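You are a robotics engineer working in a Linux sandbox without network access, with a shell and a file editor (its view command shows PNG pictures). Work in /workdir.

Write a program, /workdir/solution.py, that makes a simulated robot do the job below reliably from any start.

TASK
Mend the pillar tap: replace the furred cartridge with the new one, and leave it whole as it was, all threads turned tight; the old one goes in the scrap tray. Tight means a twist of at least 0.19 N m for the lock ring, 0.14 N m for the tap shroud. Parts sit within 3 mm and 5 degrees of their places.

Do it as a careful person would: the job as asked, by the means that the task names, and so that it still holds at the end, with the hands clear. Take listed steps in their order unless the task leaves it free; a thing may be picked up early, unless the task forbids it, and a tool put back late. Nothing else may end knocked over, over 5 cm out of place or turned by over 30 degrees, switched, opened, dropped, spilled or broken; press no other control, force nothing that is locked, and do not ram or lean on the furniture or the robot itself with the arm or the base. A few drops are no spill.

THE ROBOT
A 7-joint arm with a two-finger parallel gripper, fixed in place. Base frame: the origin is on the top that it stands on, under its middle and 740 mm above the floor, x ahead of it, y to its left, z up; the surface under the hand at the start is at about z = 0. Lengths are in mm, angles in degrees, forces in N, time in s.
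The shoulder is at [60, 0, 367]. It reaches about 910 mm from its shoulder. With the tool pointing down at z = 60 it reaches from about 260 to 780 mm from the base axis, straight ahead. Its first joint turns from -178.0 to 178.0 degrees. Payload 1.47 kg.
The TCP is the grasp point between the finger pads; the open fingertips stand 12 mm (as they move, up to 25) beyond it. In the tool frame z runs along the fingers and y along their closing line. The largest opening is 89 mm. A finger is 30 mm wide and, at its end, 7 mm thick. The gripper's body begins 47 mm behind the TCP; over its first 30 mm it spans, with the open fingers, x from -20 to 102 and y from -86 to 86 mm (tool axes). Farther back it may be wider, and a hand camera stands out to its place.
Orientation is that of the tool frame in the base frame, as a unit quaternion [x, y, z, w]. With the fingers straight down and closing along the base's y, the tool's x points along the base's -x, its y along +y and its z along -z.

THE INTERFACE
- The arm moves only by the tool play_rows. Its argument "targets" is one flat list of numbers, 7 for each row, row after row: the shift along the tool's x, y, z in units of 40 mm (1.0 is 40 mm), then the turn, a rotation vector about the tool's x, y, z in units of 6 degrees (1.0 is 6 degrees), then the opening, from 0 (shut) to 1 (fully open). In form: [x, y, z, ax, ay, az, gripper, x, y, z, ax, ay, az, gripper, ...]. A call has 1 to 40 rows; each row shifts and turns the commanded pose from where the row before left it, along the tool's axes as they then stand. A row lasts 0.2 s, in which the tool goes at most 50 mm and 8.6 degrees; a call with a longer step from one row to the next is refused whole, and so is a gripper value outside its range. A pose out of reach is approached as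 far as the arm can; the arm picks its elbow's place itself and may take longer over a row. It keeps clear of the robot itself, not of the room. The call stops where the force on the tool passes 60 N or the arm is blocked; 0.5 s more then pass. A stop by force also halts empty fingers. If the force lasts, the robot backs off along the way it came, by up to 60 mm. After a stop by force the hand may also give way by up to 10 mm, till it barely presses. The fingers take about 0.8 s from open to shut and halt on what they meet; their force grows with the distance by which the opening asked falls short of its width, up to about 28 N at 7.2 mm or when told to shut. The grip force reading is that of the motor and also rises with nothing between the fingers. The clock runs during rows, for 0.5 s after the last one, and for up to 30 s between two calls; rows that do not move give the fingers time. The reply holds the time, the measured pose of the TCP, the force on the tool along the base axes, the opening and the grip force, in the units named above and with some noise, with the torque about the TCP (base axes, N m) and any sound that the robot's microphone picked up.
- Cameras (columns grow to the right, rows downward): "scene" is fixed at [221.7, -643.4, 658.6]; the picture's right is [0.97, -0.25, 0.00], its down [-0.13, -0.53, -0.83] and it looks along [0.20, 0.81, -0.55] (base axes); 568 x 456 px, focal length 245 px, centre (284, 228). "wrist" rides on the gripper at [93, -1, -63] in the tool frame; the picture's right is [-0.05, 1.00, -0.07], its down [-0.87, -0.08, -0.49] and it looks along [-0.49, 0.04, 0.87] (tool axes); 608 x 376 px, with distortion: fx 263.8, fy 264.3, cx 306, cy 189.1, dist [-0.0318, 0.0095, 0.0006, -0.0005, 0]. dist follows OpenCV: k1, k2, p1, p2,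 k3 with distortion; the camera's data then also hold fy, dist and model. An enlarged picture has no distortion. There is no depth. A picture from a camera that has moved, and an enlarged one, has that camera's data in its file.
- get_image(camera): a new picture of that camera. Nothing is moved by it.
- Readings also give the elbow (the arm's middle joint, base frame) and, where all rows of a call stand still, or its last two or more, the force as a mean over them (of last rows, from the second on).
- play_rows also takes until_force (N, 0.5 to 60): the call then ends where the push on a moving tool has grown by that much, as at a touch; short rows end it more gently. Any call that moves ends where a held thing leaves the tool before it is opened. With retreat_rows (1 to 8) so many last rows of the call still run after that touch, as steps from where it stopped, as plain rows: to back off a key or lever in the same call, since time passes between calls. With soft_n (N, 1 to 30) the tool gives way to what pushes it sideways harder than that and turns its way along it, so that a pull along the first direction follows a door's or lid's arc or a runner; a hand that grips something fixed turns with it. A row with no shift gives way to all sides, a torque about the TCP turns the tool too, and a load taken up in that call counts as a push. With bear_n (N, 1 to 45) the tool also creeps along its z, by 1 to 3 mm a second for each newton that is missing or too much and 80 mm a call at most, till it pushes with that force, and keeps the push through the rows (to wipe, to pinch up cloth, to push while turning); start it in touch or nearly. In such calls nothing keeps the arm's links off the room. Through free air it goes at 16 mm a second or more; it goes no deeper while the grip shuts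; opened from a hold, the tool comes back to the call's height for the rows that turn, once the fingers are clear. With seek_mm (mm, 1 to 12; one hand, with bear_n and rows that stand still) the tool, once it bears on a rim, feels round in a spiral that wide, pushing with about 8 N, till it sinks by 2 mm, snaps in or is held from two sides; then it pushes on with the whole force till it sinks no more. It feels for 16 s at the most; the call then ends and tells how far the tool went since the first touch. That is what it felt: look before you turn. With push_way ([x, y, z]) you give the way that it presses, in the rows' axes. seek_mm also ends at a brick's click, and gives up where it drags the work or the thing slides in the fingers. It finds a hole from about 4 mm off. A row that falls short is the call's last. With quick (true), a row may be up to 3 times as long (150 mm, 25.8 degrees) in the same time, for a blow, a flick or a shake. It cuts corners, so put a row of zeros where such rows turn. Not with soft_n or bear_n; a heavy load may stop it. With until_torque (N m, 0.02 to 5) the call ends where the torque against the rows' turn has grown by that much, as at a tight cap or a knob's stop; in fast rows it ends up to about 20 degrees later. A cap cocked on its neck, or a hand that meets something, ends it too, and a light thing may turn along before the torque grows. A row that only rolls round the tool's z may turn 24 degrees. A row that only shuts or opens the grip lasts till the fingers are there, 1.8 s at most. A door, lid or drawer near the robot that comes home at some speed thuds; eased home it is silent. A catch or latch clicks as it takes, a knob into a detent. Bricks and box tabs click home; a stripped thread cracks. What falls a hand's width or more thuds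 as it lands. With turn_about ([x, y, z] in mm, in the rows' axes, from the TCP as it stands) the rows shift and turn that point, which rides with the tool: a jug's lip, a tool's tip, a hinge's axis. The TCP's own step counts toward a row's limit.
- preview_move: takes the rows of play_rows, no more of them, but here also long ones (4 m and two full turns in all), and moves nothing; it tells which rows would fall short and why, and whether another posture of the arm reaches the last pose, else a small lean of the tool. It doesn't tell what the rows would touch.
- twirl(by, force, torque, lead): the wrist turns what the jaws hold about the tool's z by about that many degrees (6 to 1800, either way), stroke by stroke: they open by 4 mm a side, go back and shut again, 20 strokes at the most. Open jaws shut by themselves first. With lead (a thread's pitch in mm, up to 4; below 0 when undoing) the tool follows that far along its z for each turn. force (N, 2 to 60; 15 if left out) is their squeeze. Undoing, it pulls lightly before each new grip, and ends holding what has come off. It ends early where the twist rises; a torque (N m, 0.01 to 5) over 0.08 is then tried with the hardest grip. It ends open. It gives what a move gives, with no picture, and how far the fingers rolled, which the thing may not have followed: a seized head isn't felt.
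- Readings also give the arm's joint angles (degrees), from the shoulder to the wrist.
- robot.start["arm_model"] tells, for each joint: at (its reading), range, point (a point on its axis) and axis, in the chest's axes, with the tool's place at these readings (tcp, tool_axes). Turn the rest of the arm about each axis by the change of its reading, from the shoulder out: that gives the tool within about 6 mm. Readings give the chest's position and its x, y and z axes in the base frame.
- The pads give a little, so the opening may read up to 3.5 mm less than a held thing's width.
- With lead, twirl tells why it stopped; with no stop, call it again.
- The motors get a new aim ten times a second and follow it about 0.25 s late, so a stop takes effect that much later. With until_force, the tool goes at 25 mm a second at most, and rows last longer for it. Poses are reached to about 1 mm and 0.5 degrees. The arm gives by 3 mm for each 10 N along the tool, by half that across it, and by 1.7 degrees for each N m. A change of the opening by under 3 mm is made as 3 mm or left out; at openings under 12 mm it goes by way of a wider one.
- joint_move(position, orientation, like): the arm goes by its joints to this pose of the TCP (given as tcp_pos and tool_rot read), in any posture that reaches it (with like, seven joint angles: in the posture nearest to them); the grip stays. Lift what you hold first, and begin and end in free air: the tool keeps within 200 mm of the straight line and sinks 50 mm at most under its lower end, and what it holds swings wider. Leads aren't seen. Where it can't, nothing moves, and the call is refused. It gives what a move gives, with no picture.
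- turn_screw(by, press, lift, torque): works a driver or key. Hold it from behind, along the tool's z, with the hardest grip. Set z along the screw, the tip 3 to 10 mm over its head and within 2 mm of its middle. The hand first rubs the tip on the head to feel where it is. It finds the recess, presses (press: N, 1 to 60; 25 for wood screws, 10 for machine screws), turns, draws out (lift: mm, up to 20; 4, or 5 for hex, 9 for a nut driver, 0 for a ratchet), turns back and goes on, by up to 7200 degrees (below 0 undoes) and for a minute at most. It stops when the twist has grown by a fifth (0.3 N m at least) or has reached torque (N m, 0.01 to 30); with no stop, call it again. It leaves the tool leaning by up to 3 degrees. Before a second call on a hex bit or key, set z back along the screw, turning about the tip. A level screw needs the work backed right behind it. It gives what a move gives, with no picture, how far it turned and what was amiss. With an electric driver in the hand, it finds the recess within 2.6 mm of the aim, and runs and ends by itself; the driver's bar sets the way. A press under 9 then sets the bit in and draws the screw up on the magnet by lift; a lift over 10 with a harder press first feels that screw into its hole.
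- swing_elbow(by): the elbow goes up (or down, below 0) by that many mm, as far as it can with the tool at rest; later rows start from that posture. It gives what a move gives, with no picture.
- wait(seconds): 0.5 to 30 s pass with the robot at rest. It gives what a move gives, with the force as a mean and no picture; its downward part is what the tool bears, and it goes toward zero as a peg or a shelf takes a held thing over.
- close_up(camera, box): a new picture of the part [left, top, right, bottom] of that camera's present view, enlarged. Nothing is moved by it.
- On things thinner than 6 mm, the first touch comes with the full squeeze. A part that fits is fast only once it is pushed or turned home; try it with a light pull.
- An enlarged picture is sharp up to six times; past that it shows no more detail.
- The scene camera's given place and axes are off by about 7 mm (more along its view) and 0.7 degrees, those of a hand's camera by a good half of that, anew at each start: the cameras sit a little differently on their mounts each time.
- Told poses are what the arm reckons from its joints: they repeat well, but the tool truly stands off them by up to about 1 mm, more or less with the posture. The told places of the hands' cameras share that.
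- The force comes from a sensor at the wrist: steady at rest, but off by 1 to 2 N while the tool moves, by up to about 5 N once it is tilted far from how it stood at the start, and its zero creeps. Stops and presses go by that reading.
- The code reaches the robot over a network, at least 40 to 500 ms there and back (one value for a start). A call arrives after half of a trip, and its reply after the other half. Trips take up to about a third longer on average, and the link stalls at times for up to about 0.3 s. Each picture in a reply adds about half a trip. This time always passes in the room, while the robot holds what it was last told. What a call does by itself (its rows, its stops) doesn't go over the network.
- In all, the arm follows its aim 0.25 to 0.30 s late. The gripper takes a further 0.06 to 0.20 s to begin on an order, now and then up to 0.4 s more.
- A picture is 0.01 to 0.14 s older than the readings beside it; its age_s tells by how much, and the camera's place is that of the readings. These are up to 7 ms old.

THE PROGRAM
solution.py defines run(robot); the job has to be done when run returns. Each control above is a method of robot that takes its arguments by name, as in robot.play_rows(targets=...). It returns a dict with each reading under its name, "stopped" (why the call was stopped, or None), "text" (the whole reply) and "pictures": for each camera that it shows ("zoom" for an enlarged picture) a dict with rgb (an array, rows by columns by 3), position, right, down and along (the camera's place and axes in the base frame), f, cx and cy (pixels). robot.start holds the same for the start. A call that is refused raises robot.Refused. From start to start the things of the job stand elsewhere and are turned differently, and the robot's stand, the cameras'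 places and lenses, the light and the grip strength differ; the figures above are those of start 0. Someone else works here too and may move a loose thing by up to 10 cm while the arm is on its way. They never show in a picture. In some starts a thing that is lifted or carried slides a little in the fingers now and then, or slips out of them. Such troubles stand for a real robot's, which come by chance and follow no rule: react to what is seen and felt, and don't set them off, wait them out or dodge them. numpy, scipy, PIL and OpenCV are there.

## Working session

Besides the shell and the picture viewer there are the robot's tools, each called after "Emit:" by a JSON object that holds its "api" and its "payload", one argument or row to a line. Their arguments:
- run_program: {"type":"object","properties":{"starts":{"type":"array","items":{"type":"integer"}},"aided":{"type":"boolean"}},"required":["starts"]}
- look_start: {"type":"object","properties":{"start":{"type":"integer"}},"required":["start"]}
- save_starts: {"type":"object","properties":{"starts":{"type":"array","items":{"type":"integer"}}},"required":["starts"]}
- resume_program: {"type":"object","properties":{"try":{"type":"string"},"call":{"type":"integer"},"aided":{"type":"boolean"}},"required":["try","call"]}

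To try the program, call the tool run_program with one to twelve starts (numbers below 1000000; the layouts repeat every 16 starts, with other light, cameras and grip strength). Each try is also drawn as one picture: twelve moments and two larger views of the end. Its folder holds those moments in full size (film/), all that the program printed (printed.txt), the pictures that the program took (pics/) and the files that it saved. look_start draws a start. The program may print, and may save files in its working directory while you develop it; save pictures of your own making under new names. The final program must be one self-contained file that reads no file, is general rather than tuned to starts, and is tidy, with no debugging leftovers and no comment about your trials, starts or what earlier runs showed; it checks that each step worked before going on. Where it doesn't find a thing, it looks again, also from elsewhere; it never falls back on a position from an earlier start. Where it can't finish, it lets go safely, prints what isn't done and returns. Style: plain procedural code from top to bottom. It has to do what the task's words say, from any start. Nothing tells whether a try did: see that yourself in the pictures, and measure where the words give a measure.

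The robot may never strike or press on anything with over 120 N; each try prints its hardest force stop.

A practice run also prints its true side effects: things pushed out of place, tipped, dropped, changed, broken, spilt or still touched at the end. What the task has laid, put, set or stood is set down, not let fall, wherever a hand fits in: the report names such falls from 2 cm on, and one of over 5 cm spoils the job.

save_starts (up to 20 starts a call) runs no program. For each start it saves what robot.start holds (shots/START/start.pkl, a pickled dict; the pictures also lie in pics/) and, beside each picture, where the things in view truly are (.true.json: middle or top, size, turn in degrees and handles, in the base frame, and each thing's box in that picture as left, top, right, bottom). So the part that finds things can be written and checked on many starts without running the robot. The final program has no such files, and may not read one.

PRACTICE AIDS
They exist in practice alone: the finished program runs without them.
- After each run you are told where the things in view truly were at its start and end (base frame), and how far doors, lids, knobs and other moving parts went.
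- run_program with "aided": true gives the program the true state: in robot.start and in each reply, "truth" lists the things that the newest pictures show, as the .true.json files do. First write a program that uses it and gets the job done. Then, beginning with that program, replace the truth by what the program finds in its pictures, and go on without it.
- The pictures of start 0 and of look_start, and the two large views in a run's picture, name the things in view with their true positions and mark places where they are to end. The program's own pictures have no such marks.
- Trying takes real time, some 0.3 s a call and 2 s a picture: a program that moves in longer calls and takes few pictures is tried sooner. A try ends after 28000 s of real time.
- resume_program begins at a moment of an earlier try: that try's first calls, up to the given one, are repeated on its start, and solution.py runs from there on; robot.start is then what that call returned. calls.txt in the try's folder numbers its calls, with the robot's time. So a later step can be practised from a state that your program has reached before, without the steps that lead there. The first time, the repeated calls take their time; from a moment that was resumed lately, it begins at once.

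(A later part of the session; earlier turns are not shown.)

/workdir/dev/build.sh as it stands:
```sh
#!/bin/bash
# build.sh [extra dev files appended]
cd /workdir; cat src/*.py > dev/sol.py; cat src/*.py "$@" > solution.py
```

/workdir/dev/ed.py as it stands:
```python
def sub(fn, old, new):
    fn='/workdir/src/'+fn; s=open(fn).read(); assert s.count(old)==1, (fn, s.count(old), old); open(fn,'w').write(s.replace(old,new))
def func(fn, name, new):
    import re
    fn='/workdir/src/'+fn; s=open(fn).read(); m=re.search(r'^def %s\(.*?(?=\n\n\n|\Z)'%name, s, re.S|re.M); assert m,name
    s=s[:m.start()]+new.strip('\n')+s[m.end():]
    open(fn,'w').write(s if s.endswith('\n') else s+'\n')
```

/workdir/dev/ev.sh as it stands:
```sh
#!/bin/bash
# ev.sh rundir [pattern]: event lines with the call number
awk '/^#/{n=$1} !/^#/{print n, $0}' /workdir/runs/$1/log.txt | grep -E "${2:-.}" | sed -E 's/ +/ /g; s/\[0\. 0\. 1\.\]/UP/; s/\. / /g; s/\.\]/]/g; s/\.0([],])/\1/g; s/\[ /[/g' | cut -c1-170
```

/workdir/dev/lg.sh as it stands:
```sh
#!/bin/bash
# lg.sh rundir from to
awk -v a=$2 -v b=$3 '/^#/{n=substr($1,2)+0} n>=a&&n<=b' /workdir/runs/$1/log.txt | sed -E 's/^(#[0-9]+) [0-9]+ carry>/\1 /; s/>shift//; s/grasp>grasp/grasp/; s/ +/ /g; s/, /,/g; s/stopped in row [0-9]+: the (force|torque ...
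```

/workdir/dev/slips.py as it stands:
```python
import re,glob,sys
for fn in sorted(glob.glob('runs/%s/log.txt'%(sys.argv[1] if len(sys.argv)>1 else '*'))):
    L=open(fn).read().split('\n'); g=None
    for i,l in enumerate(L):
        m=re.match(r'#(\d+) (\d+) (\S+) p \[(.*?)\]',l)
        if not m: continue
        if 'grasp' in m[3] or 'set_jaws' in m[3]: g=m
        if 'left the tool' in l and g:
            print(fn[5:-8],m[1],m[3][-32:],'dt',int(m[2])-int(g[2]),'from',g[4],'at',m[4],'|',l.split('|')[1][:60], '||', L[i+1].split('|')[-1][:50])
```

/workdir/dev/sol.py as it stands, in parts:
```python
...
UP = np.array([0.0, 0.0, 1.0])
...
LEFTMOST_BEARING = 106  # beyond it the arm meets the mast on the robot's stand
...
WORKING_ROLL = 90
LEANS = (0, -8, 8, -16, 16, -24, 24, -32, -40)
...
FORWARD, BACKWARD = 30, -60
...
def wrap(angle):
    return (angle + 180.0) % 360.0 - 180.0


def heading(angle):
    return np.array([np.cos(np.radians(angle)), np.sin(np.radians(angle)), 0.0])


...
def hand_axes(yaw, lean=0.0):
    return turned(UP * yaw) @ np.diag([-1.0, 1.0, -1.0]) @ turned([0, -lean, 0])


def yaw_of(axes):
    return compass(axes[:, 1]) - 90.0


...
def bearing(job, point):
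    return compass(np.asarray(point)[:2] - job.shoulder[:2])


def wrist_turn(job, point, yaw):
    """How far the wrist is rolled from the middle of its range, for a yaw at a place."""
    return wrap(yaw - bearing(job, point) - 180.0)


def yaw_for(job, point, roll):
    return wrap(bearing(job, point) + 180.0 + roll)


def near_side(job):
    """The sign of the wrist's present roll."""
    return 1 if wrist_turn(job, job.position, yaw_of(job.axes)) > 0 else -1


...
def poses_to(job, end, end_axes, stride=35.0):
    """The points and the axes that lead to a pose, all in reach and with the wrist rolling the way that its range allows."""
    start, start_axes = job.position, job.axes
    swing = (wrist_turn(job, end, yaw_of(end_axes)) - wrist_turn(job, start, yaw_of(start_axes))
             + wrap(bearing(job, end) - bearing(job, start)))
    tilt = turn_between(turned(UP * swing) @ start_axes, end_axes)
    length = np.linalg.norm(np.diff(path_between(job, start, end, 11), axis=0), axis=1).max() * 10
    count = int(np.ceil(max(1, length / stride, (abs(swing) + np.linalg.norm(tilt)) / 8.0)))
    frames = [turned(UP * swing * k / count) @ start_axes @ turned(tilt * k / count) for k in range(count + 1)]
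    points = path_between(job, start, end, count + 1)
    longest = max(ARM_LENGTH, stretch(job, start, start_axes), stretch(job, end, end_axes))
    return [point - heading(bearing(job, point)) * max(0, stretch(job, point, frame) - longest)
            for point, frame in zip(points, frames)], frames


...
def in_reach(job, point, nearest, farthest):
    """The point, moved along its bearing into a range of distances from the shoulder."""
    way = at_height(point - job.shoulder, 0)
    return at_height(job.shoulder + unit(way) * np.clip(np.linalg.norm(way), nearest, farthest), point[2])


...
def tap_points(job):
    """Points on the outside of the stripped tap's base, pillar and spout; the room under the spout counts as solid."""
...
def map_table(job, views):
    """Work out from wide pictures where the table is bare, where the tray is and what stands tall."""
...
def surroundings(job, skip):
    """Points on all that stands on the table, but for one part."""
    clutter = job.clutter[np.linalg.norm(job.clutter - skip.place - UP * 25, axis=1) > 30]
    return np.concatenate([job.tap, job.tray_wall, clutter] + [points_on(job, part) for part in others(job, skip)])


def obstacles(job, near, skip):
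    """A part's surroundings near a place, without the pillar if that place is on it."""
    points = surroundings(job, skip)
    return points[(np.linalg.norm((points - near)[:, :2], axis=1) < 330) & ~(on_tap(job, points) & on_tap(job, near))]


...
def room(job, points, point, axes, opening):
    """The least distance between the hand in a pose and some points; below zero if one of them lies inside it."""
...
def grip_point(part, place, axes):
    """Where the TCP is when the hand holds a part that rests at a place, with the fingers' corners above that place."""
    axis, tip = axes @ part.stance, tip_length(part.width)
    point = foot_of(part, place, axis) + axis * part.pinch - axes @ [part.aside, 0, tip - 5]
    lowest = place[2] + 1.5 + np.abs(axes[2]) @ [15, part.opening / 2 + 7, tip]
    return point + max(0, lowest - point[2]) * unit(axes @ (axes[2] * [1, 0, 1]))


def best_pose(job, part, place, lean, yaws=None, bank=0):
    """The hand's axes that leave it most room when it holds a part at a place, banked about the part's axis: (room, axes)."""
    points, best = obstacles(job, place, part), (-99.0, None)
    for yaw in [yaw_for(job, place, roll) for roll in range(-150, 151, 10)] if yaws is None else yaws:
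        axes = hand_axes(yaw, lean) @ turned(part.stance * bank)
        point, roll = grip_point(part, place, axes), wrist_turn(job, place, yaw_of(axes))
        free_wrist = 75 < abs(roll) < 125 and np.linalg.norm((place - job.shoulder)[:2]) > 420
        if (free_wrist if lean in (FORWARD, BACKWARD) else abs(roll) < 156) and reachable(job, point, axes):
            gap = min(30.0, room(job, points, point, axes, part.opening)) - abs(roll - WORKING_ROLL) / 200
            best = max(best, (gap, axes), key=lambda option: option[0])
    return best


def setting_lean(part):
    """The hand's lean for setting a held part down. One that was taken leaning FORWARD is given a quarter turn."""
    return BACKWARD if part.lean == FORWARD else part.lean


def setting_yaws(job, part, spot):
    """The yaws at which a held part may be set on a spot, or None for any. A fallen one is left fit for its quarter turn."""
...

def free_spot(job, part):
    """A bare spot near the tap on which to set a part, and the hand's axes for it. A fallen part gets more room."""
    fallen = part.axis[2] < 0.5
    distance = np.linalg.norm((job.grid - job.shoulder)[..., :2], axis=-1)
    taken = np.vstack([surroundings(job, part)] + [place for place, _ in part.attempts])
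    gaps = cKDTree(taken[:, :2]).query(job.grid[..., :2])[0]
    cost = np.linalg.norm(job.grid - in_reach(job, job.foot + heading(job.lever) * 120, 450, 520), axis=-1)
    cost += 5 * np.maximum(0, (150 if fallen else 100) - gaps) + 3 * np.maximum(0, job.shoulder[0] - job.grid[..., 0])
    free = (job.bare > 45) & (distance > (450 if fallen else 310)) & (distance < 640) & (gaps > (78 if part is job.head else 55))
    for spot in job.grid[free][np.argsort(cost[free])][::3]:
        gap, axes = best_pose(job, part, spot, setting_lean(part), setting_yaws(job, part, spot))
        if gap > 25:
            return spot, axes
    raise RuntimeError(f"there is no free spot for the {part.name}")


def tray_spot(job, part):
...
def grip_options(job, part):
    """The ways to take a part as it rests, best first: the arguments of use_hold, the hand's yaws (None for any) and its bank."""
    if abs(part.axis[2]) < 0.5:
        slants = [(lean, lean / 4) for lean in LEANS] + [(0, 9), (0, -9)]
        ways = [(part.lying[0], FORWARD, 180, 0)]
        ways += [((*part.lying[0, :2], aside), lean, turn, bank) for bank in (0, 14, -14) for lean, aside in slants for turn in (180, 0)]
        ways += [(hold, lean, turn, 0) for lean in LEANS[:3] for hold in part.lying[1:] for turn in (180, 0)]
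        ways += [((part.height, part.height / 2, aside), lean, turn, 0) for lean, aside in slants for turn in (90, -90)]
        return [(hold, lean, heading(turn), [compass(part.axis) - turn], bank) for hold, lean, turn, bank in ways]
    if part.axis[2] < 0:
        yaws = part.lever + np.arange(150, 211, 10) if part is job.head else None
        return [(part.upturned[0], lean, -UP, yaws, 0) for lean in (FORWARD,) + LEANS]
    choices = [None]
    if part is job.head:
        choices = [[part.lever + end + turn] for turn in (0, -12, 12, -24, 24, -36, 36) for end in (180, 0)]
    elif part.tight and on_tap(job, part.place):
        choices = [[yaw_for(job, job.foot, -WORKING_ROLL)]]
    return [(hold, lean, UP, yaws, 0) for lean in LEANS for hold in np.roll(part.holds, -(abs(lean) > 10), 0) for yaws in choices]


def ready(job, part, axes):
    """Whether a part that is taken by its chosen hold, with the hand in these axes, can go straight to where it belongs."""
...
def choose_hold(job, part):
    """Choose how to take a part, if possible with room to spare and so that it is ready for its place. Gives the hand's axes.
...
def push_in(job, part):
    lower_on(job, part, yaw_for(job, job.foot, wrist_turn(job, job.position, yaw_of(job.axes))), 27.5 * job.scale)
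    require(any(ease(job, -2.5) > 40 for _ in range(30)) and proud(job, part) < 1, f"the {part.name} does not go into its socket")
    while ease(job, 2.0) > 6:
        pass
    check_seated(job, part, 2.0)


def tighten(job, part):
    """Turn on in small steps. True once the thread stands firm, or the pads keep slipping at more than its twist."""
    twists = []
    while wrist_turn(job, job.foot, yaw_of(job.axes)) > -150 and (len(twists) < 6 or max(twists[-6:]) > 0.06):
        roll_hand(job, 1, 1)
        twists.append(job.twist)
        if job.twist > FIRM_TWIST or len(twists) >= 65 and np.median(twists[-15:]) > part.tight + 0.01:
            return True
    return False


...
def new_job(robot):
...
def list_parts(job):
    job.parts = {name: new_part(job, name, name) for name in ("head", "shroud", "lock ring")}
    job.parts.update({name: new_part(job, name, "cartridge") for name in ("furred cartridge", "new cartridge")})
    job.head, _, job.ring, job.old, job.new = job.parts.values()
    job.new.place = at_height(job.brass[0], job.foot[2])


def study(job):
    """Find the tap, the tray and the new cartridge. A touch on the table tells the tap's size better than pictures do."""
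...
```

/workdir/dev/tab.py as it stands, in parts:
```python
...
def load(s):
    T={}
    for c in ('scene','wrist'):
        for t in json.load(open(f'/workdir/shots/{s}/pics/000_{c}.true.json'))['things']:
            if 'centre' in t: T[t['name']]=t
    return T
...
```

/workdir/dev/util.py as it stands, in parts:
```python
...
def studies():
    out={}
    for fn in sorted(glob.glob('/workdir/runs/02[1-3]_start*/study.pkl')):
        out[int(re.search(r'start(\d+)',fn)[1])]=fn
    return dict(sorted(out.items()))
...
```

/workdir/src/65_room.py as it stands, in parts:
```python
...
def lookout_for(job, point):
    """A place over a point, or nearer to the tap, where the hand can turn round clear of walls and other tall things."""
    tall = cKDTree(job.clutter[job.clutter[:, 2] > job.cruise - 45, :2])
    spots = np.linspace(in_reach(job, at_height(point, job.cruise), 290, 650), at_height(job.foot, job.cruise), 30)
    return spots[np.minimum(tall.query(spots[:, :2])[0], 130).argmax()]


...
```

Emit:
{"api": "run_program", "payload": {
  "starts": [82,83,84,85,86,87,88,89,90,91,92,93],
  "aided": true
}}

```text
start 82: the program ran to its end; ended at 1664 s after 969 calls; force stops 0; side effects: none; picture: runs/043_start82/film.png
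truly, at the start (base frame, mm): new cartridge middle [431.0, -306.0, 23.0], turned -110.0 degrees; tap shroud middle [297.0, -276.0, 119.0], turned -43.0 degrees; tap head middle [285.0, -289.0, 155.0], turned -43.0 degrees; scrap tray top [355.0, -423.0, -6.0], turned 124.0 degrees; scrap tray middle [355.0, -423.0, 2.0], turned 124.0 degrees; leaflet middle [483.0, -51.0, 117.0], turned -48.0 degrees
truly, at the end (base frame, mm): tap shroud middle [297.0, -276.0, 119.0], turned 91.0 degrees; tap head middle [285.0, -289.0, 155.0], turned -43.0 degrees; furred cartridge middle [357.0, -424.0, 27.0], turned -116.0 degrees; scrap tray top [355.0, -423.0, -6.0], turned 124.0 degrees; scrap tray middle [355.0, -423.0, 2.0], turned 124.0 degrees
Trying again, as the head slipped
Trying again, as something is under the shroud
Trying again, as the head slipped
Trying again, as the lever does not point as it did
The tap is mended.

start 83: the program ran to its end; ended at 1223 s after 589 calls; force stops 0; side effects: none; picture: runs/043_start83/film.png
truly, at the start (base frame, mm): new cartridge middle [657.0, 156.0, 31.0], turned -118.0 degrees; tap shroud middle [503.0, 98.0, 122.0], turned 159.0 degrees; tap head middle [502.0, 81.0, 155.0], turned -2.0 degrees; scrap tray top [787.0, 95.0, 4.0], turned 15.0 degrees; leaflet middle [604.0, 345.0, 124.0], turned -15.0 degrees; hand wash flask middle [285.0, 300.0, 60.0], turned 33.0 degrees
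truly, at the end (base frame, mm): tap shroud middle [503.0, 98.0, 122.0], turned 39.0 degrees; tap head middle [503.0, 81.0, 155.0], turned -2.0 degrees; furred cartridge middle [783.0, 98.0, 34.0], turned -76.0 degrees; scrap tray top [788.0, 95.0, 4.0], turned 15.0 degrees; scrap tray middle [788.0, 95.0, 11.0], turned 15.0 degrees; leaflet middle [604.0, 345.0, 124.0], turned -15.0 degrees
Trying again, as the shroud is no longer where it was
The tap is mended.

start 84: the program ran to its end; ended at 1154 s after 603 calls; force stops 0; side effects: none; picture: runs/043_start84/film.png
truly, at the start (base frame, mm): tap shroud middle [126.0, 639.0, 126.0], turned -76.0 degrees; tap head middle [109.0, 634.0, 160.0], turned -76.0 degrees; scrap tray top [126.0, 362.0, 3.0], turned -88.0 degrees; leaflet middle [347.0, 608.0, 129.0], turned -74.0 degrees
truly, at the end (base frame, mm): tap shroud middle [126.0, 639.0, 126.0], turned 52.0 degrees; tap head middle [109.0, 634.0, 160.0], turned -76.0 degrees; furred cartridge middle [127.0, 362.0, 35.0], turned -72.0 degrees; scrap tray top [126.0, 362.0, 3.0], turned -88.0 degrees; scrap tray middle [126.0, 362.0, 10.0], turned -88.0 degrees; leaflet middle [347.0, 608.0, 129.0], turned -74.0 degrees
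The tap is mended.

start 85: the program ran to its end; ended at 1058 s after 576 calls; force stops 0; side effects: none; picture: runs/043_start85/film.png
truly, at the start (base frame, mm): new cartridge middle [333.0, 347.0, 24.0], turned 176.0 degrees; tap shroud middle [340.0, 269.0, 124.0], turned -150.0 degrees; tap head middle [350.0, 254.0, 159.0], turned 33.0 degrees; scrap tray top [529.0, 336.0, -5.0], turned -75.0 degrees; shampoo flask middle [298.0, 54.0, 51.0], turned 10.0 degrees
truly, at the end (base frame, mm): tap shroud middle [340.0, 269.0, 123.0], turned 89.0 degrees; tap head middle [350.0, 254.0, 159.0], turned 33.0 degrees; furred cartridge middle [534.0, 333.0, 29.0], turned -85.0 degrees; scrap tray top [529.0, 336.0, -5.0], turned -75.0 degrees; scrap tray middle [529.0, 336.0, 4.0], turned -75.0 degrees; leaflet middle [217.0, 502.0, 121.0], turned 43.0 degrees
The tap is mended.

start 86: the program ran to its end; ended at 1627 s after 1086 calls; force stops 0; side effects: tap head on the floor; picture: runs/043_start86/film.png
truly, at the start (base frame, mm): new cartridge middle [592.0, 31.0, 28.0], turned 161.0 degrees; tap shroud middle [419.0, 78.0, 124.0], turned 162.0 degrees; tap head middle [418.0, 60.0, 158.0], turned -4.0 degrees; scrap tray top [656.0, -21.0, -1.0], turned 84.0 degrees; shampoo flask middle [255.0, -156.0, 56.0], turned -7.0 degrees; scrap tray middle [656.0, -21.0, 7.0], turned 84.0 degrees
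truly, at the end (base frame, mm): new cartridge middle [592.0, 31.0, 28.0], turned 161.0 degrees; tap shroud middle [419.0, 78.0, 124.0], turned 162.0 degrees; tap head middle [-435.0, -232.0, -727.0], turned 175.0 degrees; furred cartridge middle [419.0, 78.0, 128.0], turned -4.0 degrees; scrap tray top [656.0, -21.0, -1.0], turned 84.0 degrees; leaflet middle [539.0, 291.0, 132.0], turned -18.0 degrees; hand wash flask middle [133.0, 262.0, 56.0], turned -14.0 degrees; shampoo flask middle [255.0, -156.0, 56.0], turned -7.0 degrees
Trying again, as the head slipped
Trying again, as the head is not to be seen
Trying again, as the head is not to be seen
Trying again, as the head is not to be seen
Trying again, as the head is not to be seen
Trying again, as the head is not to be seen
Trying again, as the head is not to be seen
Trying again, as the head is no longer where it was
Trying again, as the head is not to be seen
Stopped, as the head is not to be seen. Not done: take off the head; unscrew the shroud; unscrew the lock ring; put the furred cartridge in the scrap tray; push in the new cartridge; screw the lock ring tight; screw the shroud tight; snap on the head.

start 87: the program ran to its end; ended at 1245 s after 682 calls; force stops 0; side effects: none; picture: runs/043_start87/film.png
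truly, at the start (base frame, mm): new cartridge middle [391.0, 44.0, 29.0], turned 56.0 degrees; tap shroud middle [438.0, -16.0, 122.0], turned 36.0 degrees; tap head middle [436.0, -33.0, 156.0], turned -5.0 degrees; scrap tray top [574.0, 40.0, 2.0], turned -114.0 degrees; shampoo flask middle [308.0, -258.0, 58.0], turned -31.0 degrees
truly, at the end (base frame, mm): tap shroud middle [438.0, -16.0, 122.0], turned -139.0 degrees; tap head middle [436.0, -33.0, 156.0], turned -5.0 degrees; furred cartridge middle [572.0, 40.0, 34.0], turned 58.0 degrees; scrap tray top [574.0, 40.0, 2.0], turned -114.0 degrees; leaflet middle [544.0, 263.0, 134.0], turned -6.0 degrees; scrap tray middle [574.0, 40.0, 11.0], turned -114.0 degrees
Trying again, as the new cartridge slipped
Trying again, as the shroud is no longer where it was
Trying again, as the head slipped
The tap is mended.

start 88: the program ran to its end; ended at 1070 s after 543 calls; force stops 0; side effects: none; picture: runs/043_start88/film.png
truly, at the start (base frame, mm): new cartridge middle [461.0, -5.0, 24.0], turned -173.0 degrees; tap shroud middle [529.0, 82.0, 119.0], turned -109.0 degrees; tap head middle [531.0, 65.0, 152.0], turned 7.0 degrees; scrap tray top [721.0, 183.0, -3.0], turned -80.0 degrees; leaflet middle [517.0, 390.0, 132.0], turned 7.0 degrees; hand wash flask middle [263.0, 193.0, 52.0], turned 11.0 degrees
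truly, at the end (base frame, mm): tap shroud middle [529.0, 82.0, 118.0], turned 107.0 degrees; tap head middle [532.0, 65.0, 152.0], turned 8.0 degrees; furred cartridge middle [722.0, 187.0, 28.0], turned -87.0 degrees; scrap tray top [721.0, 183.0, -3.0], turned -80.0 degrees; scrap tray middle [721.0, 183.0, 5.0], turned -80.0 degrees; leaflet middle [517.0, 390.0, 132.0], turned 7.0 degrees
The tap is mended.

start 89: the program ran to its end; ended at 1645 s after 849 calls; force stops 0; side effects: none; picture: runs/043_start89/film.png
truly, at the start (base frame, mm): new cartridge middle [494.0, 367.0, 30.0], turned -50.0 degrees; tap shroud middle [505.0, 270.0, 120.0], turned -141.0 degrees; tap head middle [508.0, 254.0, 152.0], turned 11.0 degrees; scrap tray top [717.0, 214.0, 4.0], turned 22.0 degrees; hand wash flask middle [241.0, 388.0, 60.0], turned 48.0 degrees
truly, at the end (base frame, mm): tap shroud middle [505.0, 270.0, 119.0], turned -174.0 degrees; tap head middle [509.0, 254.0, 152.0], turned 12.0 degrees; furred cartridge middle [716.0, 213.0, 34.0], turned -12.0 degrees; scrap tray top [717.0, 214.0, 4.0], turned 22.0 degrees; scrap tray middle [717.0, 214.0, 13.0], turned 22.0 degrees; leaflet middle [576.0, 571.0, 140.0], turned 3.0 degrees
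Trying again, as the head slipped
Trying again, as a pose is out of the arm's reach
The tap is mended.

start 90: the program ran to its end; ended at 1035 s after 549 calls; force stops 0; side effects: none; picture: runs/043_start90/film.png
truly, at the start (base frame, mm): new cartridge middle [405.0, 153.0, 22.0], turned 162.0 degrees; tap shroud middle [470.0, 264.0, 111.0], turned 101.0 degrees; tap head middle [474.0, 248.0, 143.0], turned 13.0 degrees; scrap tray top [742.0, 305.0, -4.0], turned 30.0 degrees; shampoo flask middle [400.0, 51.0, 52.0], turned 18.0 degrees
truly, at the end (base frame, mm): tap shroud middle [470.0, 264.0, 111.0], turned 41.0 degrees; tap head middle [474.0, 248.0, 143.0], turned 14.0 degrees; furred cartridge middle [735.0, 304.0, 26.0], turned -94.0 degrees; scrap tray top [743.0, 305.0, -4.0], turned 30.0 degrees; leaflet middle [496.0, 482.0, 116.0], turned 14.0 degrees; scrap tray middle [743.0, 305.0, 4.0], turned 30.0 degrees; shampoo flask middle [400.0, 51.0, 52.0], turned 18.0 degrees
Trying again, as the lock ring is no longer where it was
The tap is mended.

start 91: the program ran to its end; ended at 1213 s after 656 calls; force stops 0; side effects: none; picture: runs/043_start91/film.png
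truly, at the start (base frame, mm): new cartridge middle [615.0, -55.0, 33.0], turned 151.0 degrees; tap shroud middle [501.0, -100.0, 135.0], turned -12.0 degrees; tap head middle [498.0, -118.0, 172.0], turned -12.0 degrees; scrap tray top [779.0, -225.0, 3.0], turned -167.0 degrees; shampoo flask middle [286.0, -312.0, 59.0], turned 20.0 degrees
truly, at the end (base frame, mm): tap shroud middle [501.0, -100.0, 135.0], turned 87.0 degrees; tap head middle [497.0, -118.0, 172.0], turned -12.0 degrees; furred cartridge middle [767.0, -225.0, 37.0], turned -106.0 degrees; scrap tray top [779.0, -225.0, 3.0], turned -167.0 degrees; scrap tray middle [779.0, -225.0, 11.0], turned -167.0 degrees; leaflet middle [655.0, 88.0, 131.0], turned -12.0 degrees
Trying again, as the new cartridge slipped
The tap is mended.

start 92: the program ran to its end; ended at 1141 s after 570 calls; force stops 0; side effects: none; picture: runs/043_start92/film.png
truly, at the start (base frame, mm): new cartridge middle [784.0, 215.0, 31.0], turned -107.0 degrees; tap shroud middle [499.0, 175.0, 124.0], turned -157.0 degrees; tap head middle [502.0, 158.0, 157.0], turned 12.0 degrees; scrap tray top [676.0, 237.0, 4.0], turned 121.0 degrees; hand wash flask middle [170.0, 301.0, 60.0], turned 22.0 degrees; leaflet middle [419.0, 461.0, 131.0], turned 8.0 degrees
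truly, at the end (base frame, mm): tap shroud middle [499.0, 175.0, 124.0], turned 118.0 degrees; tap head middle [502.0, 158.0, 157.0], turned 11.0 degrees; furred cartridge middle [681.0, 239.0, 35.0], turned -69.0 degrees; scrap tray top [676.0, 237.0, 4.0], turned 121.0 degrees; scrap tray middle [676.0, 237.0, 12.0], turned 121.0 degrees; leaflet middle [419.0, 461.0, 131.0], turned 8.0 degrees
The tap is mended.

start 93: the program ran to its end; ended at 982 s after 524 calls; force stops 0; side effects: none; picture: runs/043_start93/film.png
truly, at the start (base frame, mm): new cartridge middle [645.0, 12.0, 23.0], turned -178.0 degrees; tap shroud middle [461.0, 9.0, 114.0], turned -10.0 degrees; tap head middle [458.0, -8.0, 148.0], turned -10.0 degrees; scrap tray top [688.0, -108.0, -4.0], turned 90.0 degrees; hand wash flask middle [275.0, 231.0, 52.0], turned 3.0 degrees; leaflet middle [596.0, 246.0, 118.0], turned -7.0 degrees
truly, at the end (base frame, mm): tap shroud middle [461.0, 9.0, 114.0], turned 65.0 degrees; tap head middle [458.0, -8.0, 148.0], turned -9.0 degrees; furred cartridge middle [690.0, -107.0, 27.0], turned -91.0 degrees; scrap tray top [688.0, -108.0, -4.0], turned 90.0 degrees; scrap tray middle [688.0, -108.0, 4.0], turned 90.0 degrees; leaflet middle [596.0, 246.0, 118.0], turned -7.0 degrees
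The tap is mended.
```

```bash
cd /workdir; python dev/slips.py '04[123]*' | cut -c1-220; python dev/slips.py '037_start0' | cut -c1-200; n=$(grep -m1 "left the tool" runs/043_start86/log.txt | cut -d' ' -f1 | tr -d '#'); dev/lg.sh 043_start86 $((n-5)) $((n+2))
```

```text
041_start71 67 carry>park>set_down>arrive dt 20 from 437.1, -16.2, 168.3 at 457.3, -195.6, 140.5 |  tap head [483, -280, 15] y96 t0 ||  
041_start71 330 sh_in>lower_on>travel>rise>shift dt 3 from 357.5, -147.5, 56.9 at 357.2, -148.6, 242.0 |  new cartridge [363, -160, 41] y48 t27 ||  new cartridge [381, -194, 9] y29 t90
041_start71 435 carry>pick_up>rise>shift dt 1 from 446.3, -355.9, 56.9 at 446.1, -355.4, 86.7 |  new cartridge [450, -358, 29] y-145 t0 in(1,5,58) ||  
042_start8 183 carry>carry>park>travel>move dt 23 from 528.3, 82.3, 142.4 at 597.5, -127.6, 236.0 |   ||  
043_start82 71 carry>park>set_down>arrive dt 26 from 296.7, -276.5, 166.8 at 197.4, -436.2, 55.3 |  tap head [78, -380, 8] y46 t179 ||  tap head [77, -379, 8] y41 t180
043_start82 648 carry>park>move dt 3 from 165.6, -524.9, 32.2 at 166.1, -523.2, 76.1 |  tap head [226, -518, 8] y-163 t180 ||  
043_start86 66 carry>park>travel>move dt 17 from 418.6, 77.5, 168.3 at 508.7, -123.1, 238.0 |  tap head [396, -275, 28] y-40 t86 ||  tap head [-435, -232, -727] y175 t0
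043_start87 268 ry>pick_up>lift_clear>rise>shift dt 1 from 436.8, -317.0, 57.0 at 437.3, -317.0, 86.4 |  new cartridge [444, -324, 29] y-164 t0 in(-1,9,57) ||  
043_start87 592 ry>pick_up>lift_clear>rise>shift dt 1 from 456.6, -196.3, 27.2 at 456.6, -196.0, 57.3 |  tap head [471, -189, 15] y116 t0 in(16,-1,42) ||  
043_start89 457 ap_on>lower_on>travel>rise>shift dt 2 from 524.9, 120.1, 28.3 at 523.2, 119.9, 184.1 |  tap head [385, 76, 16] y103 t180 ||  
043_start91 246 sh_in>lower_on>travel>rise>shift dt 3 from 616.0, -55.8, 61.6 at 615.0, -55.7, 244.9 |  new cartridge [683, -52, 19] y101 t76 ||  new cartridge [681, -52, 10] y94 t90
037_start0 65 carry>park>travel>rise>shift dt 15 from 468.7, 88.7, 174.0 at 470.1, 89.2, 244.4 |  tap head [463, 72, 164] y-17 t0 ||  
037_start0 91 carry>park>travel>rise>shift dt 15 from 468.4, 89.1, 175.6 at 468.5, 88.7, 244.3 |  tap head [464, 72, 164] y-14 t0 ||  
#61 pick_up>pull_out>ease p [418.9,77.9,184.0] y85.5 F [-0.2,0.1,-0.5] T 0.0 w 47.3 | tap head [418,60,174] y-4 t0 in(18,-1,10)
#62 pick_up>pull_out>ease p [418.7,77.7,185.7] y85.5 F [-0.2,0.1,-0.5] T 0.0 w 47.3 | tap head [418,60,176] y-4 t0 in(18,-1,10)
#63 pick_up>pull_out>ease p [418.9,77.8,188.7] y85.5 F [-0.5,-0.0,-0.5] T 0.01 w 47.3 | tap head [418,60,178] y-4 t0 in(18,-1,11)
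#64 pick_up>pull_out>ease p [418.9,77.9,191.3] y85.5 F [-0.2,0.0,-0.5] T 0.0 w 47.3 | tap head [418,60,181] y-4 t0 in(18,-1,10)
#65 park>travel>rise p [418.2,77.7,238.7] y85.5 F [-0.2,-0.1,-0.4] T 0.01 w 47.3 | tap head [417,60,228] y-4 t0 in(18,-0,11)
#66 park>travel>move p [508.7,-123.1,238.0] y-125.3 F [-0.6,0.3,0.2] T 0.0 w 36.5 thud stopped in row 19: the held thing left the tool; the commanded pose is | tap head [396,-275,28] y-40 t8
#67 recover p [508.7,-123.0,238.0] y-125.5 F [-0.4,0.1,0.0] T 0.0 w 0.0 thud | tap head [-435,-232,-727] y175 t0
#68 recover>let_go>set_jaws p [508.7,-123.0,237.9] y-125.5 F [-0.4,0.1,0.0] T 0.0 w 60.3 | 
```

```bash
cd /workdir && dev/ev.sh 043_start89 'head' | cut -c1-125 | head -14; n=$(grep "recover" runs/043_start89/log.txt | sed -n 3p | cut -d' ' -f1 | tr -d '#'); dev/lg.sh 043_start89 $((n-4)) $((n)) J; echo; n=$(grep "recover" runs/043_start82/log.txt | sed -n 3p | cut -d' ' -f1 | tr -d '#'); dev/lg.sh 043_start82 $((n-7)) $((n))
```

```text
#50 CHOOSE_HOLD head (0, 9, -110)
#446 SIGHT head [525 119 -0] -> 0.57 [524.2 120.1 -0.5] UP lever 92.6 true [541, 124, 16] 104.0 0
#446 CHOOSE_HOLD head (0, 9, -1)
#450 STILL_THERE head 1.0
#468 SIGHT head [523 120 -0] -> 0.08 [505.4 145.2 -0.5] [0.1 -0.99 0 ] lever -77.4 true [385, 76, 16] 103.0 180
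#496 SIGHT head [391 71 -0] -> 0.55 [400.2 80.1 -0.5] [0 0 -1] lever -89.4 true [385, 76, 16] 103.0 180
#496 CHOOSE_HOLD head (-40, 11, -151)
#502 STILL_THERE head 1.0
#533 SIGHT head [695 -1 -0] -> 0.53 [695.4 1.3 -0.5] [0 0 -1] lever -41.2 true [688, -13, 16] 151.0 180
#533 CHOOSE_HOLD head (30, 11, -90)
#538 STILL_THERE head 1.0
#562 SIGHT head [555 59 -0] -> 0.24 [580.7 70.7 -0.5] [0.56 -0.83 0 ] lever 144.2 true [604, 83, 16] -153.0 90
#588 SIGHT head [592 62 -0] -> 0.42 [589.4 75.2 -0.5] [-0.44 0.9 0 ] lever 97.4 true [604, 83, 16] -153.0 90
#597 SIGHT head [460 263 40] -> 0.29 [459.9 283.1 39.8] [0.22 -0.97 0 ] lever 113.2 true [604, 83, 16] -153.0 90
#508 pick_up>lift_clear>rise p [408.9,88.1,65.0] y42.1 F [1.3,-0.2,-1.5] T -0.16 J [-107,-57,126,29,72,136] w 44.4 | tap head [384,77,46] y103 t180 in(8,9,31)
#509 park>rise p [409.4,88.0,204.8] y42.2 F [0.9,0.2,-1.4] T -0.09 J [-97,-43,111,17,85,137] w 44.4 | tap head [385,77,186] y103 t180 in(7,8,31)
#510 park>move p [558.7,47.9,204.6] y-63.8 F [-0.2,0.6,-0.8] T 0.02 J [-15,76,28,-173,-94,60] w 44.4 | tap head [555,75,185] y-3 t179 in(7,9,32)
#511 park>set_down>arrive p [558.5,48.1,162.6] y-63.2 F [-0.3,0.5,-0.6] T 0.0 J [-13,82,26,-173,-94,57] w 44.4 | tap head [554,76,144] y-3 t179 in(9,8,32)
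#512 recover p [558.5,48.1,162.7] y-63.3 F [-0.2,0.4,-0.6] T 0.01 J [-13,82,26,-173,-94,57] w 44.4 | 

#181 pick_up>pull_out>ease p [296.2,-275.9,151.9] y-139.4 F [0.8,0.9,-1.0] T 0.0 w 46.4 | tap shroud [296,-276,125] y140 t3 in(-0,0,27)
#182 pick_up>pull_out>ease p [296.1,-275.7,155.1] y-139.4 F [0.7,0.9,-0.9] T 0.0 w 46.4 | tap shroud [296,-276,128] y140 t3 in(-0,0,27)
#183 park>travel>rise p [295.9,-275.4,235.3] y-139.4 F [0.8,1.2,-0.9] T -0.01 w 46.4 | tap shroud [296,-276,209] y140 t3 in(-0,1,26)
#184 park>travel>move p [166.3,-356.9,233.9] y-123.2 F [0.6,0.9,-0.8] T 0.0 w 46.4 | tap shroud [167,-357,207] y156 t3 in(0,1,27)
#185 park>set_down>arrive p [167.3,-356.3,61.0] y-123.2 F [0.7,1.0,-0.6] T 0.01 w 45.6 | tap shroud [168,-356,34] y160 t2 in(1,0,27)
#186 park>set_down>arrive p [166.7,-355.4,55.0] y-123.2 F [0.7,1.2,-1.1] T 0.0 w 45.6 | tap shroud [167,-355,28] y160 t2 in(0,-0,27)
#187 park>set_down>touch_down p [166.8,-355.7,34.9] y-123.2 F [0.9,0.6,-0.2] T 0.0 w 45.6 STOP | tap shroud [167,-356,8] y160 t2 in(-0,0,27)
#188 recover p [166.8,-355.6,34.9] y-123.2 F [0.8,0.6,-0.2] T 0.0 w 45.6 | tap shroud [167,-355,8] y160 t2 in(1,-0,27)
```

```bash
cd /workdir && cat > dev/t.py <<'E'
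from ed import *
sub('65_room.py','''    points, best = obstacles(job, place, part), (-99.0, None)
''','''    points, best = obstacles(job, place, part), (-99.0, None)
    handiest = WORKING_ROLL if job.held is None else present_roll(job)
''')
sub('65_room.py','abs(roll - WORKING_ROLL) / 200','abs(roll - handiest) / 200')
func('30_arm.py','near_side','''
def present_roll(job):
    return wrist_turn(job, job.position, yaw_of(job.axes))


def near_side(job):
    return 1 if present_roll(job) > 0 else -1
''')
sub('30_arm.py','''    swing = (wrist_turn(job, end, yaw_of(end_axes)) - wrist_turn(job, start, yaw_of(start_axes))
             + wrap(bearing(job, end) - bearing(job, start)))
''','''    swing = wrist_turn(job, end, yaw_of(end_axes)) - present_roll(job) + wrap(bearing(job, end) - bearing(job, start))
''')
sub('80_work.py','yaw_for(job, job.foot, wrist_turn(job, job.position, yaw_of(job.axes)))','yaw_for(job, job.foot, present_roll(job))')
sub('80_work.py','while wrist_turn(job, job.foot, yaw_of(job.axes)) > -150','while present_roll(job) > -150')
sub('80_work.py','''        yaws = part.lever + np.arange(150, 211, 10) if part is job.head else None
        return [(part.upturned[0], lean, -UP, yaws, 0) for lean in (FORWARD,) + LEANS]
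''','''        ways = [(FORWARD, 180)] + [(lean, end) for lean in LEANS for end in (180, 0)]
        return [(part.upturned[0], lean, -UP, part.lever + end + np.arange(-30, 31, 10) if part is job.head else None, 0)
                for lean, end in ways]
''')
func('65_room.py','free_spot','''
def free_spot(job, part):
    """A bare spot near the tap on which to set a part, and the hand's axes for it. A fallen part gets more room."""
    nearest, elbow_room = (450, 150) if part.axis[2] < 0.5 else (310, 90)
    distance = np.linalg.norm((job.grid - job.shoulder)[..., :2], axis=-1)
    taken = np.vstack([surroundings(job, part)] + [place for place, _ in part.attempts])
    gaps = cKDTree(taken[:, :2]).query(job.grid[..., :2])[0]
    cost = np.linalg.norm(job.grid - in_reach(job, job.foot + heading(job.lever) * 80, nearest, 520), axis=-1)
    cost += 5 * np.maximum(0, elbow_room - gaps) + 3 * np.maximum(0, job.shoulder[0] - job.grid[..., 0])
    free = (job.bare > 45) & (distance > nearest) & (distance < 640) & (gaps > (78 if part is job.head else 55))
    for spot in job.grid[free][np.argsort(cost[free])][::3]:
        gap, axes = best_pose(job, part, spot, setting_lean(part), setting_yaws(job, part, spot))
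        if gap > 25:
            return spot, axes
    raise RuntimeError(f"there is no free spot for the {part.name}")
''')
E
cp dev/sol.py dev/sol_old.py; cd dev && python t.py && cd .. && dev/build.sh && cat > dev/t4.py <<'E'
from util import *
import sol_old, sol
for st in sorted(studies()):
    dot,close,wide=study(st); T=load(st); h=T['tap head']
    s=(h['foot_top_z'][1]-T['new cartridge']['foot_top_z'][0])/179.6
    job=new_job(SimpleNamespace(start=pickle.load(open(f'shots/{st}/start.pkl','rb'))))
    job.top,job.scale,job.foot=dot,s,dot-UP*179.6*s
    job.lever=h['yaw']-90; job.spout=job.lever+50; job.cruise=job.foot[2]+245; job.tap=tap_points(job)
    map_table(job,wide); out=[]
    for M in (sol_old,sol):
        list_parts(job)
        for n in ('head','shroud','lock ring','new cartridge'):
            p=job.parts[n]; job.held=None; ax=choose_hold(job,p); job.position=grip_point(p,p.place,ax); job.axes=ax if not p.tight else hand_axes(yaw_for(job,job.foot,90)); job.held=p
            if n[0]=='n': out.append('(%d,%d,g%d)'%(p.lean,p.pinch,room(job,obstacles(job,p.place,p),job.position,ax,p.opening)))
            lih=p.lever-yaw_of(ax); sp,ax=M.free_spot(job,p); p.place=sp; p.lever=yaw_of(ax)+lih; out.append('%d/%d'%((sp-job.foot)@heading(job.lever),(sp-job.foot)@heading(job.lever+90)))
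        out.append('|')
    job.new.place=job.new.seat; job.held=None
    for n in ('lock ring','shroud','head'):
        p=job.parts[n]; ax=choose_hold(job,p); out.append('%d%s'%(wrist_turn(job,p.place,yaw_of(ax)),'' if ready(job,p,ax) else '!')); p.place=p.seat
    print(st,*out)
E
python dev/t4.py
```

```text
0 169/19 170/182 267/97 (0,39,g32) 279/-31 | 143/-5 184/103 261/15 (0,39,g32) 270/-94 | 90 140 -129
1 177/141 176/19 290/90 (0,39,g20) 178/263 | 149/-16 188/88 289/30 (0,39,g20) 187/200 | 90 150 -80
2 185/35 152/-90 245/147 (0,40,g38) 304/10 | 141/-4 194/99 144/-111 (0,40,g38) 269/4 | 50 -40 -100
4 169/143 -41/164 -68/346 (-8,55,g10) 38/155 | -41/164 159/145 -63/324 (-8,55,g10) 160/21 | 150 139 119
5 185/46 225/163 244/-63 (0,57,g11) 309/73 | 138/-6 187/104 257/11 (0,57,g11) 267/-102 | 90 -60 -120
6 193/103 151/-9 245/217 (0,39,g15) 270/8 | 140/0 183/103 270/8 (0,39,g15) 291/130 | 90 150 -120
7 177/35 227/150 113/190 (0,54,g9) 298/26 | 142/-27 184/76 125/171 (0,54,g9) 288/25 | -30 150 -60
8 161/0 261/78 129/-177 (0,38,g27) 328/-30 | 152/11 185/118 130/-167 (0,38,g27) 20/-163 | 120 -40 -110
11 155/-7 266/46 125/-157 (0,42,g11) 182/151 | 143/0 136/-114 192/102 (0,42,g11) 262/14 | -50 -129 -110
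12 150/-11 249/69 264/-56 (-16,54,g31) 156/160 | 141/-9 183/93 266/4 (-16,54,g31) 5/-164 | 90 150 -119
13 169/19 228/141 290/20 (0,37,g35) 137/-87 | 134/-16 188/83 264/-4 (0,37,g35) 296/103 | 90 50 -119
19 159/5 236/108 290/0 (0,37,g21) 133/174 | 149/5 176/116 104/-126 (0,37,g21) 268/49 | 90 -50 -110
25 151/-8 262/40 100/-162 (0,36,g20) 312/-70 | 141/-7 118/-124 219/79 (0,36,g20) 8/-164 | 60 60 -129
36 169/143 -41/164 -68/346 (16,55,g6) 38/155 | 159/145 -41/164 -58/344 (16,55,g6) 38/155 | 110 120 140
42 155/5 245/86 289/-36 (0,36,g24) 152/170 | 155/5 140/162 41/-173 (0,36,g24) 236/89 | 90 90 10
46 154/-10 192/108 65/-180 (0,40,g32) 290/25 | 143/-2 182/106 73/-169 (0,40,g32) 268/31 | -50 100 70
47 152/-1 230/103 201/227 (0,57,g14) 319/189 | 147/-9 221/109 260/2 (0,57,g14) 187/224 | 99 89 150
```

```bash
cd /workdir && cat > dev/t.py <<'E'
from ed import *
sub('65_room.py','heading(job.lever) * 80, nearest','heading(job.lever) * 50, nearest')
sub('65_room.py','''    cost += 5 * np.maximum(0, elbow_room - gaps) + 3 * np.maximum(0, job.shoulder[0] - job.grid[..., 0])
''','''    cost += 5 * sum(np.maximum(0, lack) for lack in (elbow_room - gaps, 90 - job.bare, job.shoulder[0] - job.grid[..., 0]))
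''')
E
cd dev && python t.py && cd .. && dev/build.sh && python dev/t4.py | cut -d'|' -f2- && python dev/t2.py | sed -E 's/ .*gap [-0-9]+//'
```

```text
 143/-5 184/103 -72/-165 (0,39,g32) 261/15 | 90 140 -129
 149/-16 188/88 289/30 (0,39,g20) 187/200 | 90 150 -80
 141/-4 194/99 144/-111 (0,40,g38) 269/4 | 50 -40 -100
 -41/164 -56/354 -140/426 (-8,55,g10) 109/148 | 90 90 119
 138/-6 187/104 257/11 (0,57,g11) 267/-102 | 90 -60 -120
 140/0 183/103 269/18 (0,39,g15) 291/130 | 90 150 -120
 142/-27 184/76 114/180 (0,54,g9) 288/25 | -20 150 -60
 152/11 185/118 109/-174 (0,38,g27) -30/-167 | 90 -40 -110
 143/0 136/-114 192/102 (0,42,g11) 262/14 | -50 -129 -110
 139/-19 181/84 -15/-170 (-16,54,g31) 264/-5 | 90 140 -119
 136/-26 190/74 274/-2 (0,37,g35) 221/181 | 90 50 -100
 149/5 176/116 104/-126 (0,37,g21) -44/-171 | 90 -50 -110
 139/-16 118/-124 8/-164 (0,36,g20) 207/71 | 90 -80 -119
 -56/354 -31/162 -68/470 (16,55,g6) 109/148 | 90 120 110
 155/5 12/-167 140/162 (0,36,g24) 228/101 | -30 90 10
 143/-2 73/-169 182/106 (0,40,g32) -38/-170 | 100 -50 70
 147/-9 221/109 260/2 (0,57,g14) -132/-117 | 99 89 150
0 -22/636 -22/636 -22/636 -22/636 -22/636
1 -7/600 -7/600 -7/600 -7/600 -7/600
2 -37/629 -37/629 -37/629 -37/629 -35/633
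4 19/463 19/463 19/463 19/463 19/463
5 12/635 12/635 12/635 12/635 12/635
6 -21/624 -21/624 -21/624 -21/624 -21/624
7 -30/637 -30/637 -30/637 -30/637 -30/637
8 -20/586 -20/586 -20/586 -20/586 -20/586
11 -44/552 -44/552 -44/552 -44/552 -44/552
12 -12/512 -12/512 -12/512 -12/512 -12/512
13 -29/632 -29/632 -29/632 -29/632 -29/632
19 -22/523 -22/523 -22/523 -22/523 -22/523
25 0/575 0/575 0/575 0/575 0/575
36 102/480 105/475 106/458 104/453 34/456
42 0/580 0/580 0/580 0/580 0/580
46 0/483 2/453 0/483 0/633 0/483
47 89/451 89/451 89/451 89/451 85/473
```

```bash
cd /workdir && cat > dev/t.py <<'E'
from ed import *
sub('65_room.py','heading(job.lever) * 50, nearest','heading(job.lever) * 80, nearest')
sub('65_room.py','''    cost += 5 * sum(np.maximum(0, lack) for lack in (elbow_room - gaps, 90 - job.bare, job.shoulder[0] - job.grid[..., 0]))
''','''    for weight, lack in ((5, elbow_room - gaps), (3, elbow_room / 2 - job.bare), (2, job.shoulder[0] - job.grid[..., 0])):
        cost += weight * np.maximum(0, lack)
''')
E
cd dev && python t.py && cd .. && dev/build.sh && python dev/t4.py | cut -d'|' -f2 | sed -E 's/\(.*//' | tr '\n' ';' && python dev/t2.py | sed -E 's/ .*gap [-0-9]+//' | awk '{print $1,$2,$6}' | tr '\n' ';'; dev/build.sh dev/log.py
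```

```text
 143/-5 184/103 261/15 ; 149/-16 188/88 289/30 ; 141/-4 194/99 144/-111 ; 159/145 -41/164 172/29 ; 138/-6 187/104 257/11 ; 140/0 183/103 270/8 ; 142/-27 184/76 125/171 ; 152/11 185/118 130/-167 ; 143/0 136/-114 192/102 ; 141/-9 183/93 266/4 ; 134/-16 188/83 264/-4 ; 149/5 176/116 104/-126 ; 141/-7 118/-124 219/79 ; 159/145 -41/164 160/21 ; 155/5 140/162 41/-173 ; 143/-2 182/106 73/-169 ; 147/-9 221/109 260/2 ;0 -23/630 -23/630;1 -7/600 -7/600;2 -37/629 -85/507;4 22/470 22/470;5 9/639 9/639;6 -21/624 -21/624;7 -32/639 -32/639;8 -24/601 -24/601;11 -48/574 -48/574;12 -9/638 -9/638;13 -30/637 -30/637;19 -26/549 -26/549;25 -7/468 -7/468;36 103/637(2s) 117/505;42 0/580 0/580;46 6/456 6/456;47 90/451 91/512;
```

```bash
cd /workdir && cat > dev/t.py <<'E'
from ed import *
sub('65_room.py','''        if gap > 25:
            return spot, axes
    raise RuntimeError(f"there is no free''','''        if gap > 25 and bearing(job, spot) < LEFTMOST_BEARING - 4:
            return spot, axes
    raise RuntimeError(f"there is no free''')
sub('65_room.py','''    return spots[np.minimum(tall.query(spots[:, :2])[0], 130).argmax()]
''','''    return max(spots, key=lambda spot: (bearing(job, spot) < LEFTMOST_BEARING - 4, min(tall.query(spot[:2])[0], 130)))
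''')
E
cd dev && python t.py && cd .. && dev/build.sh dev/log.py && python -c "import solution"
```

```text
(no output)
```

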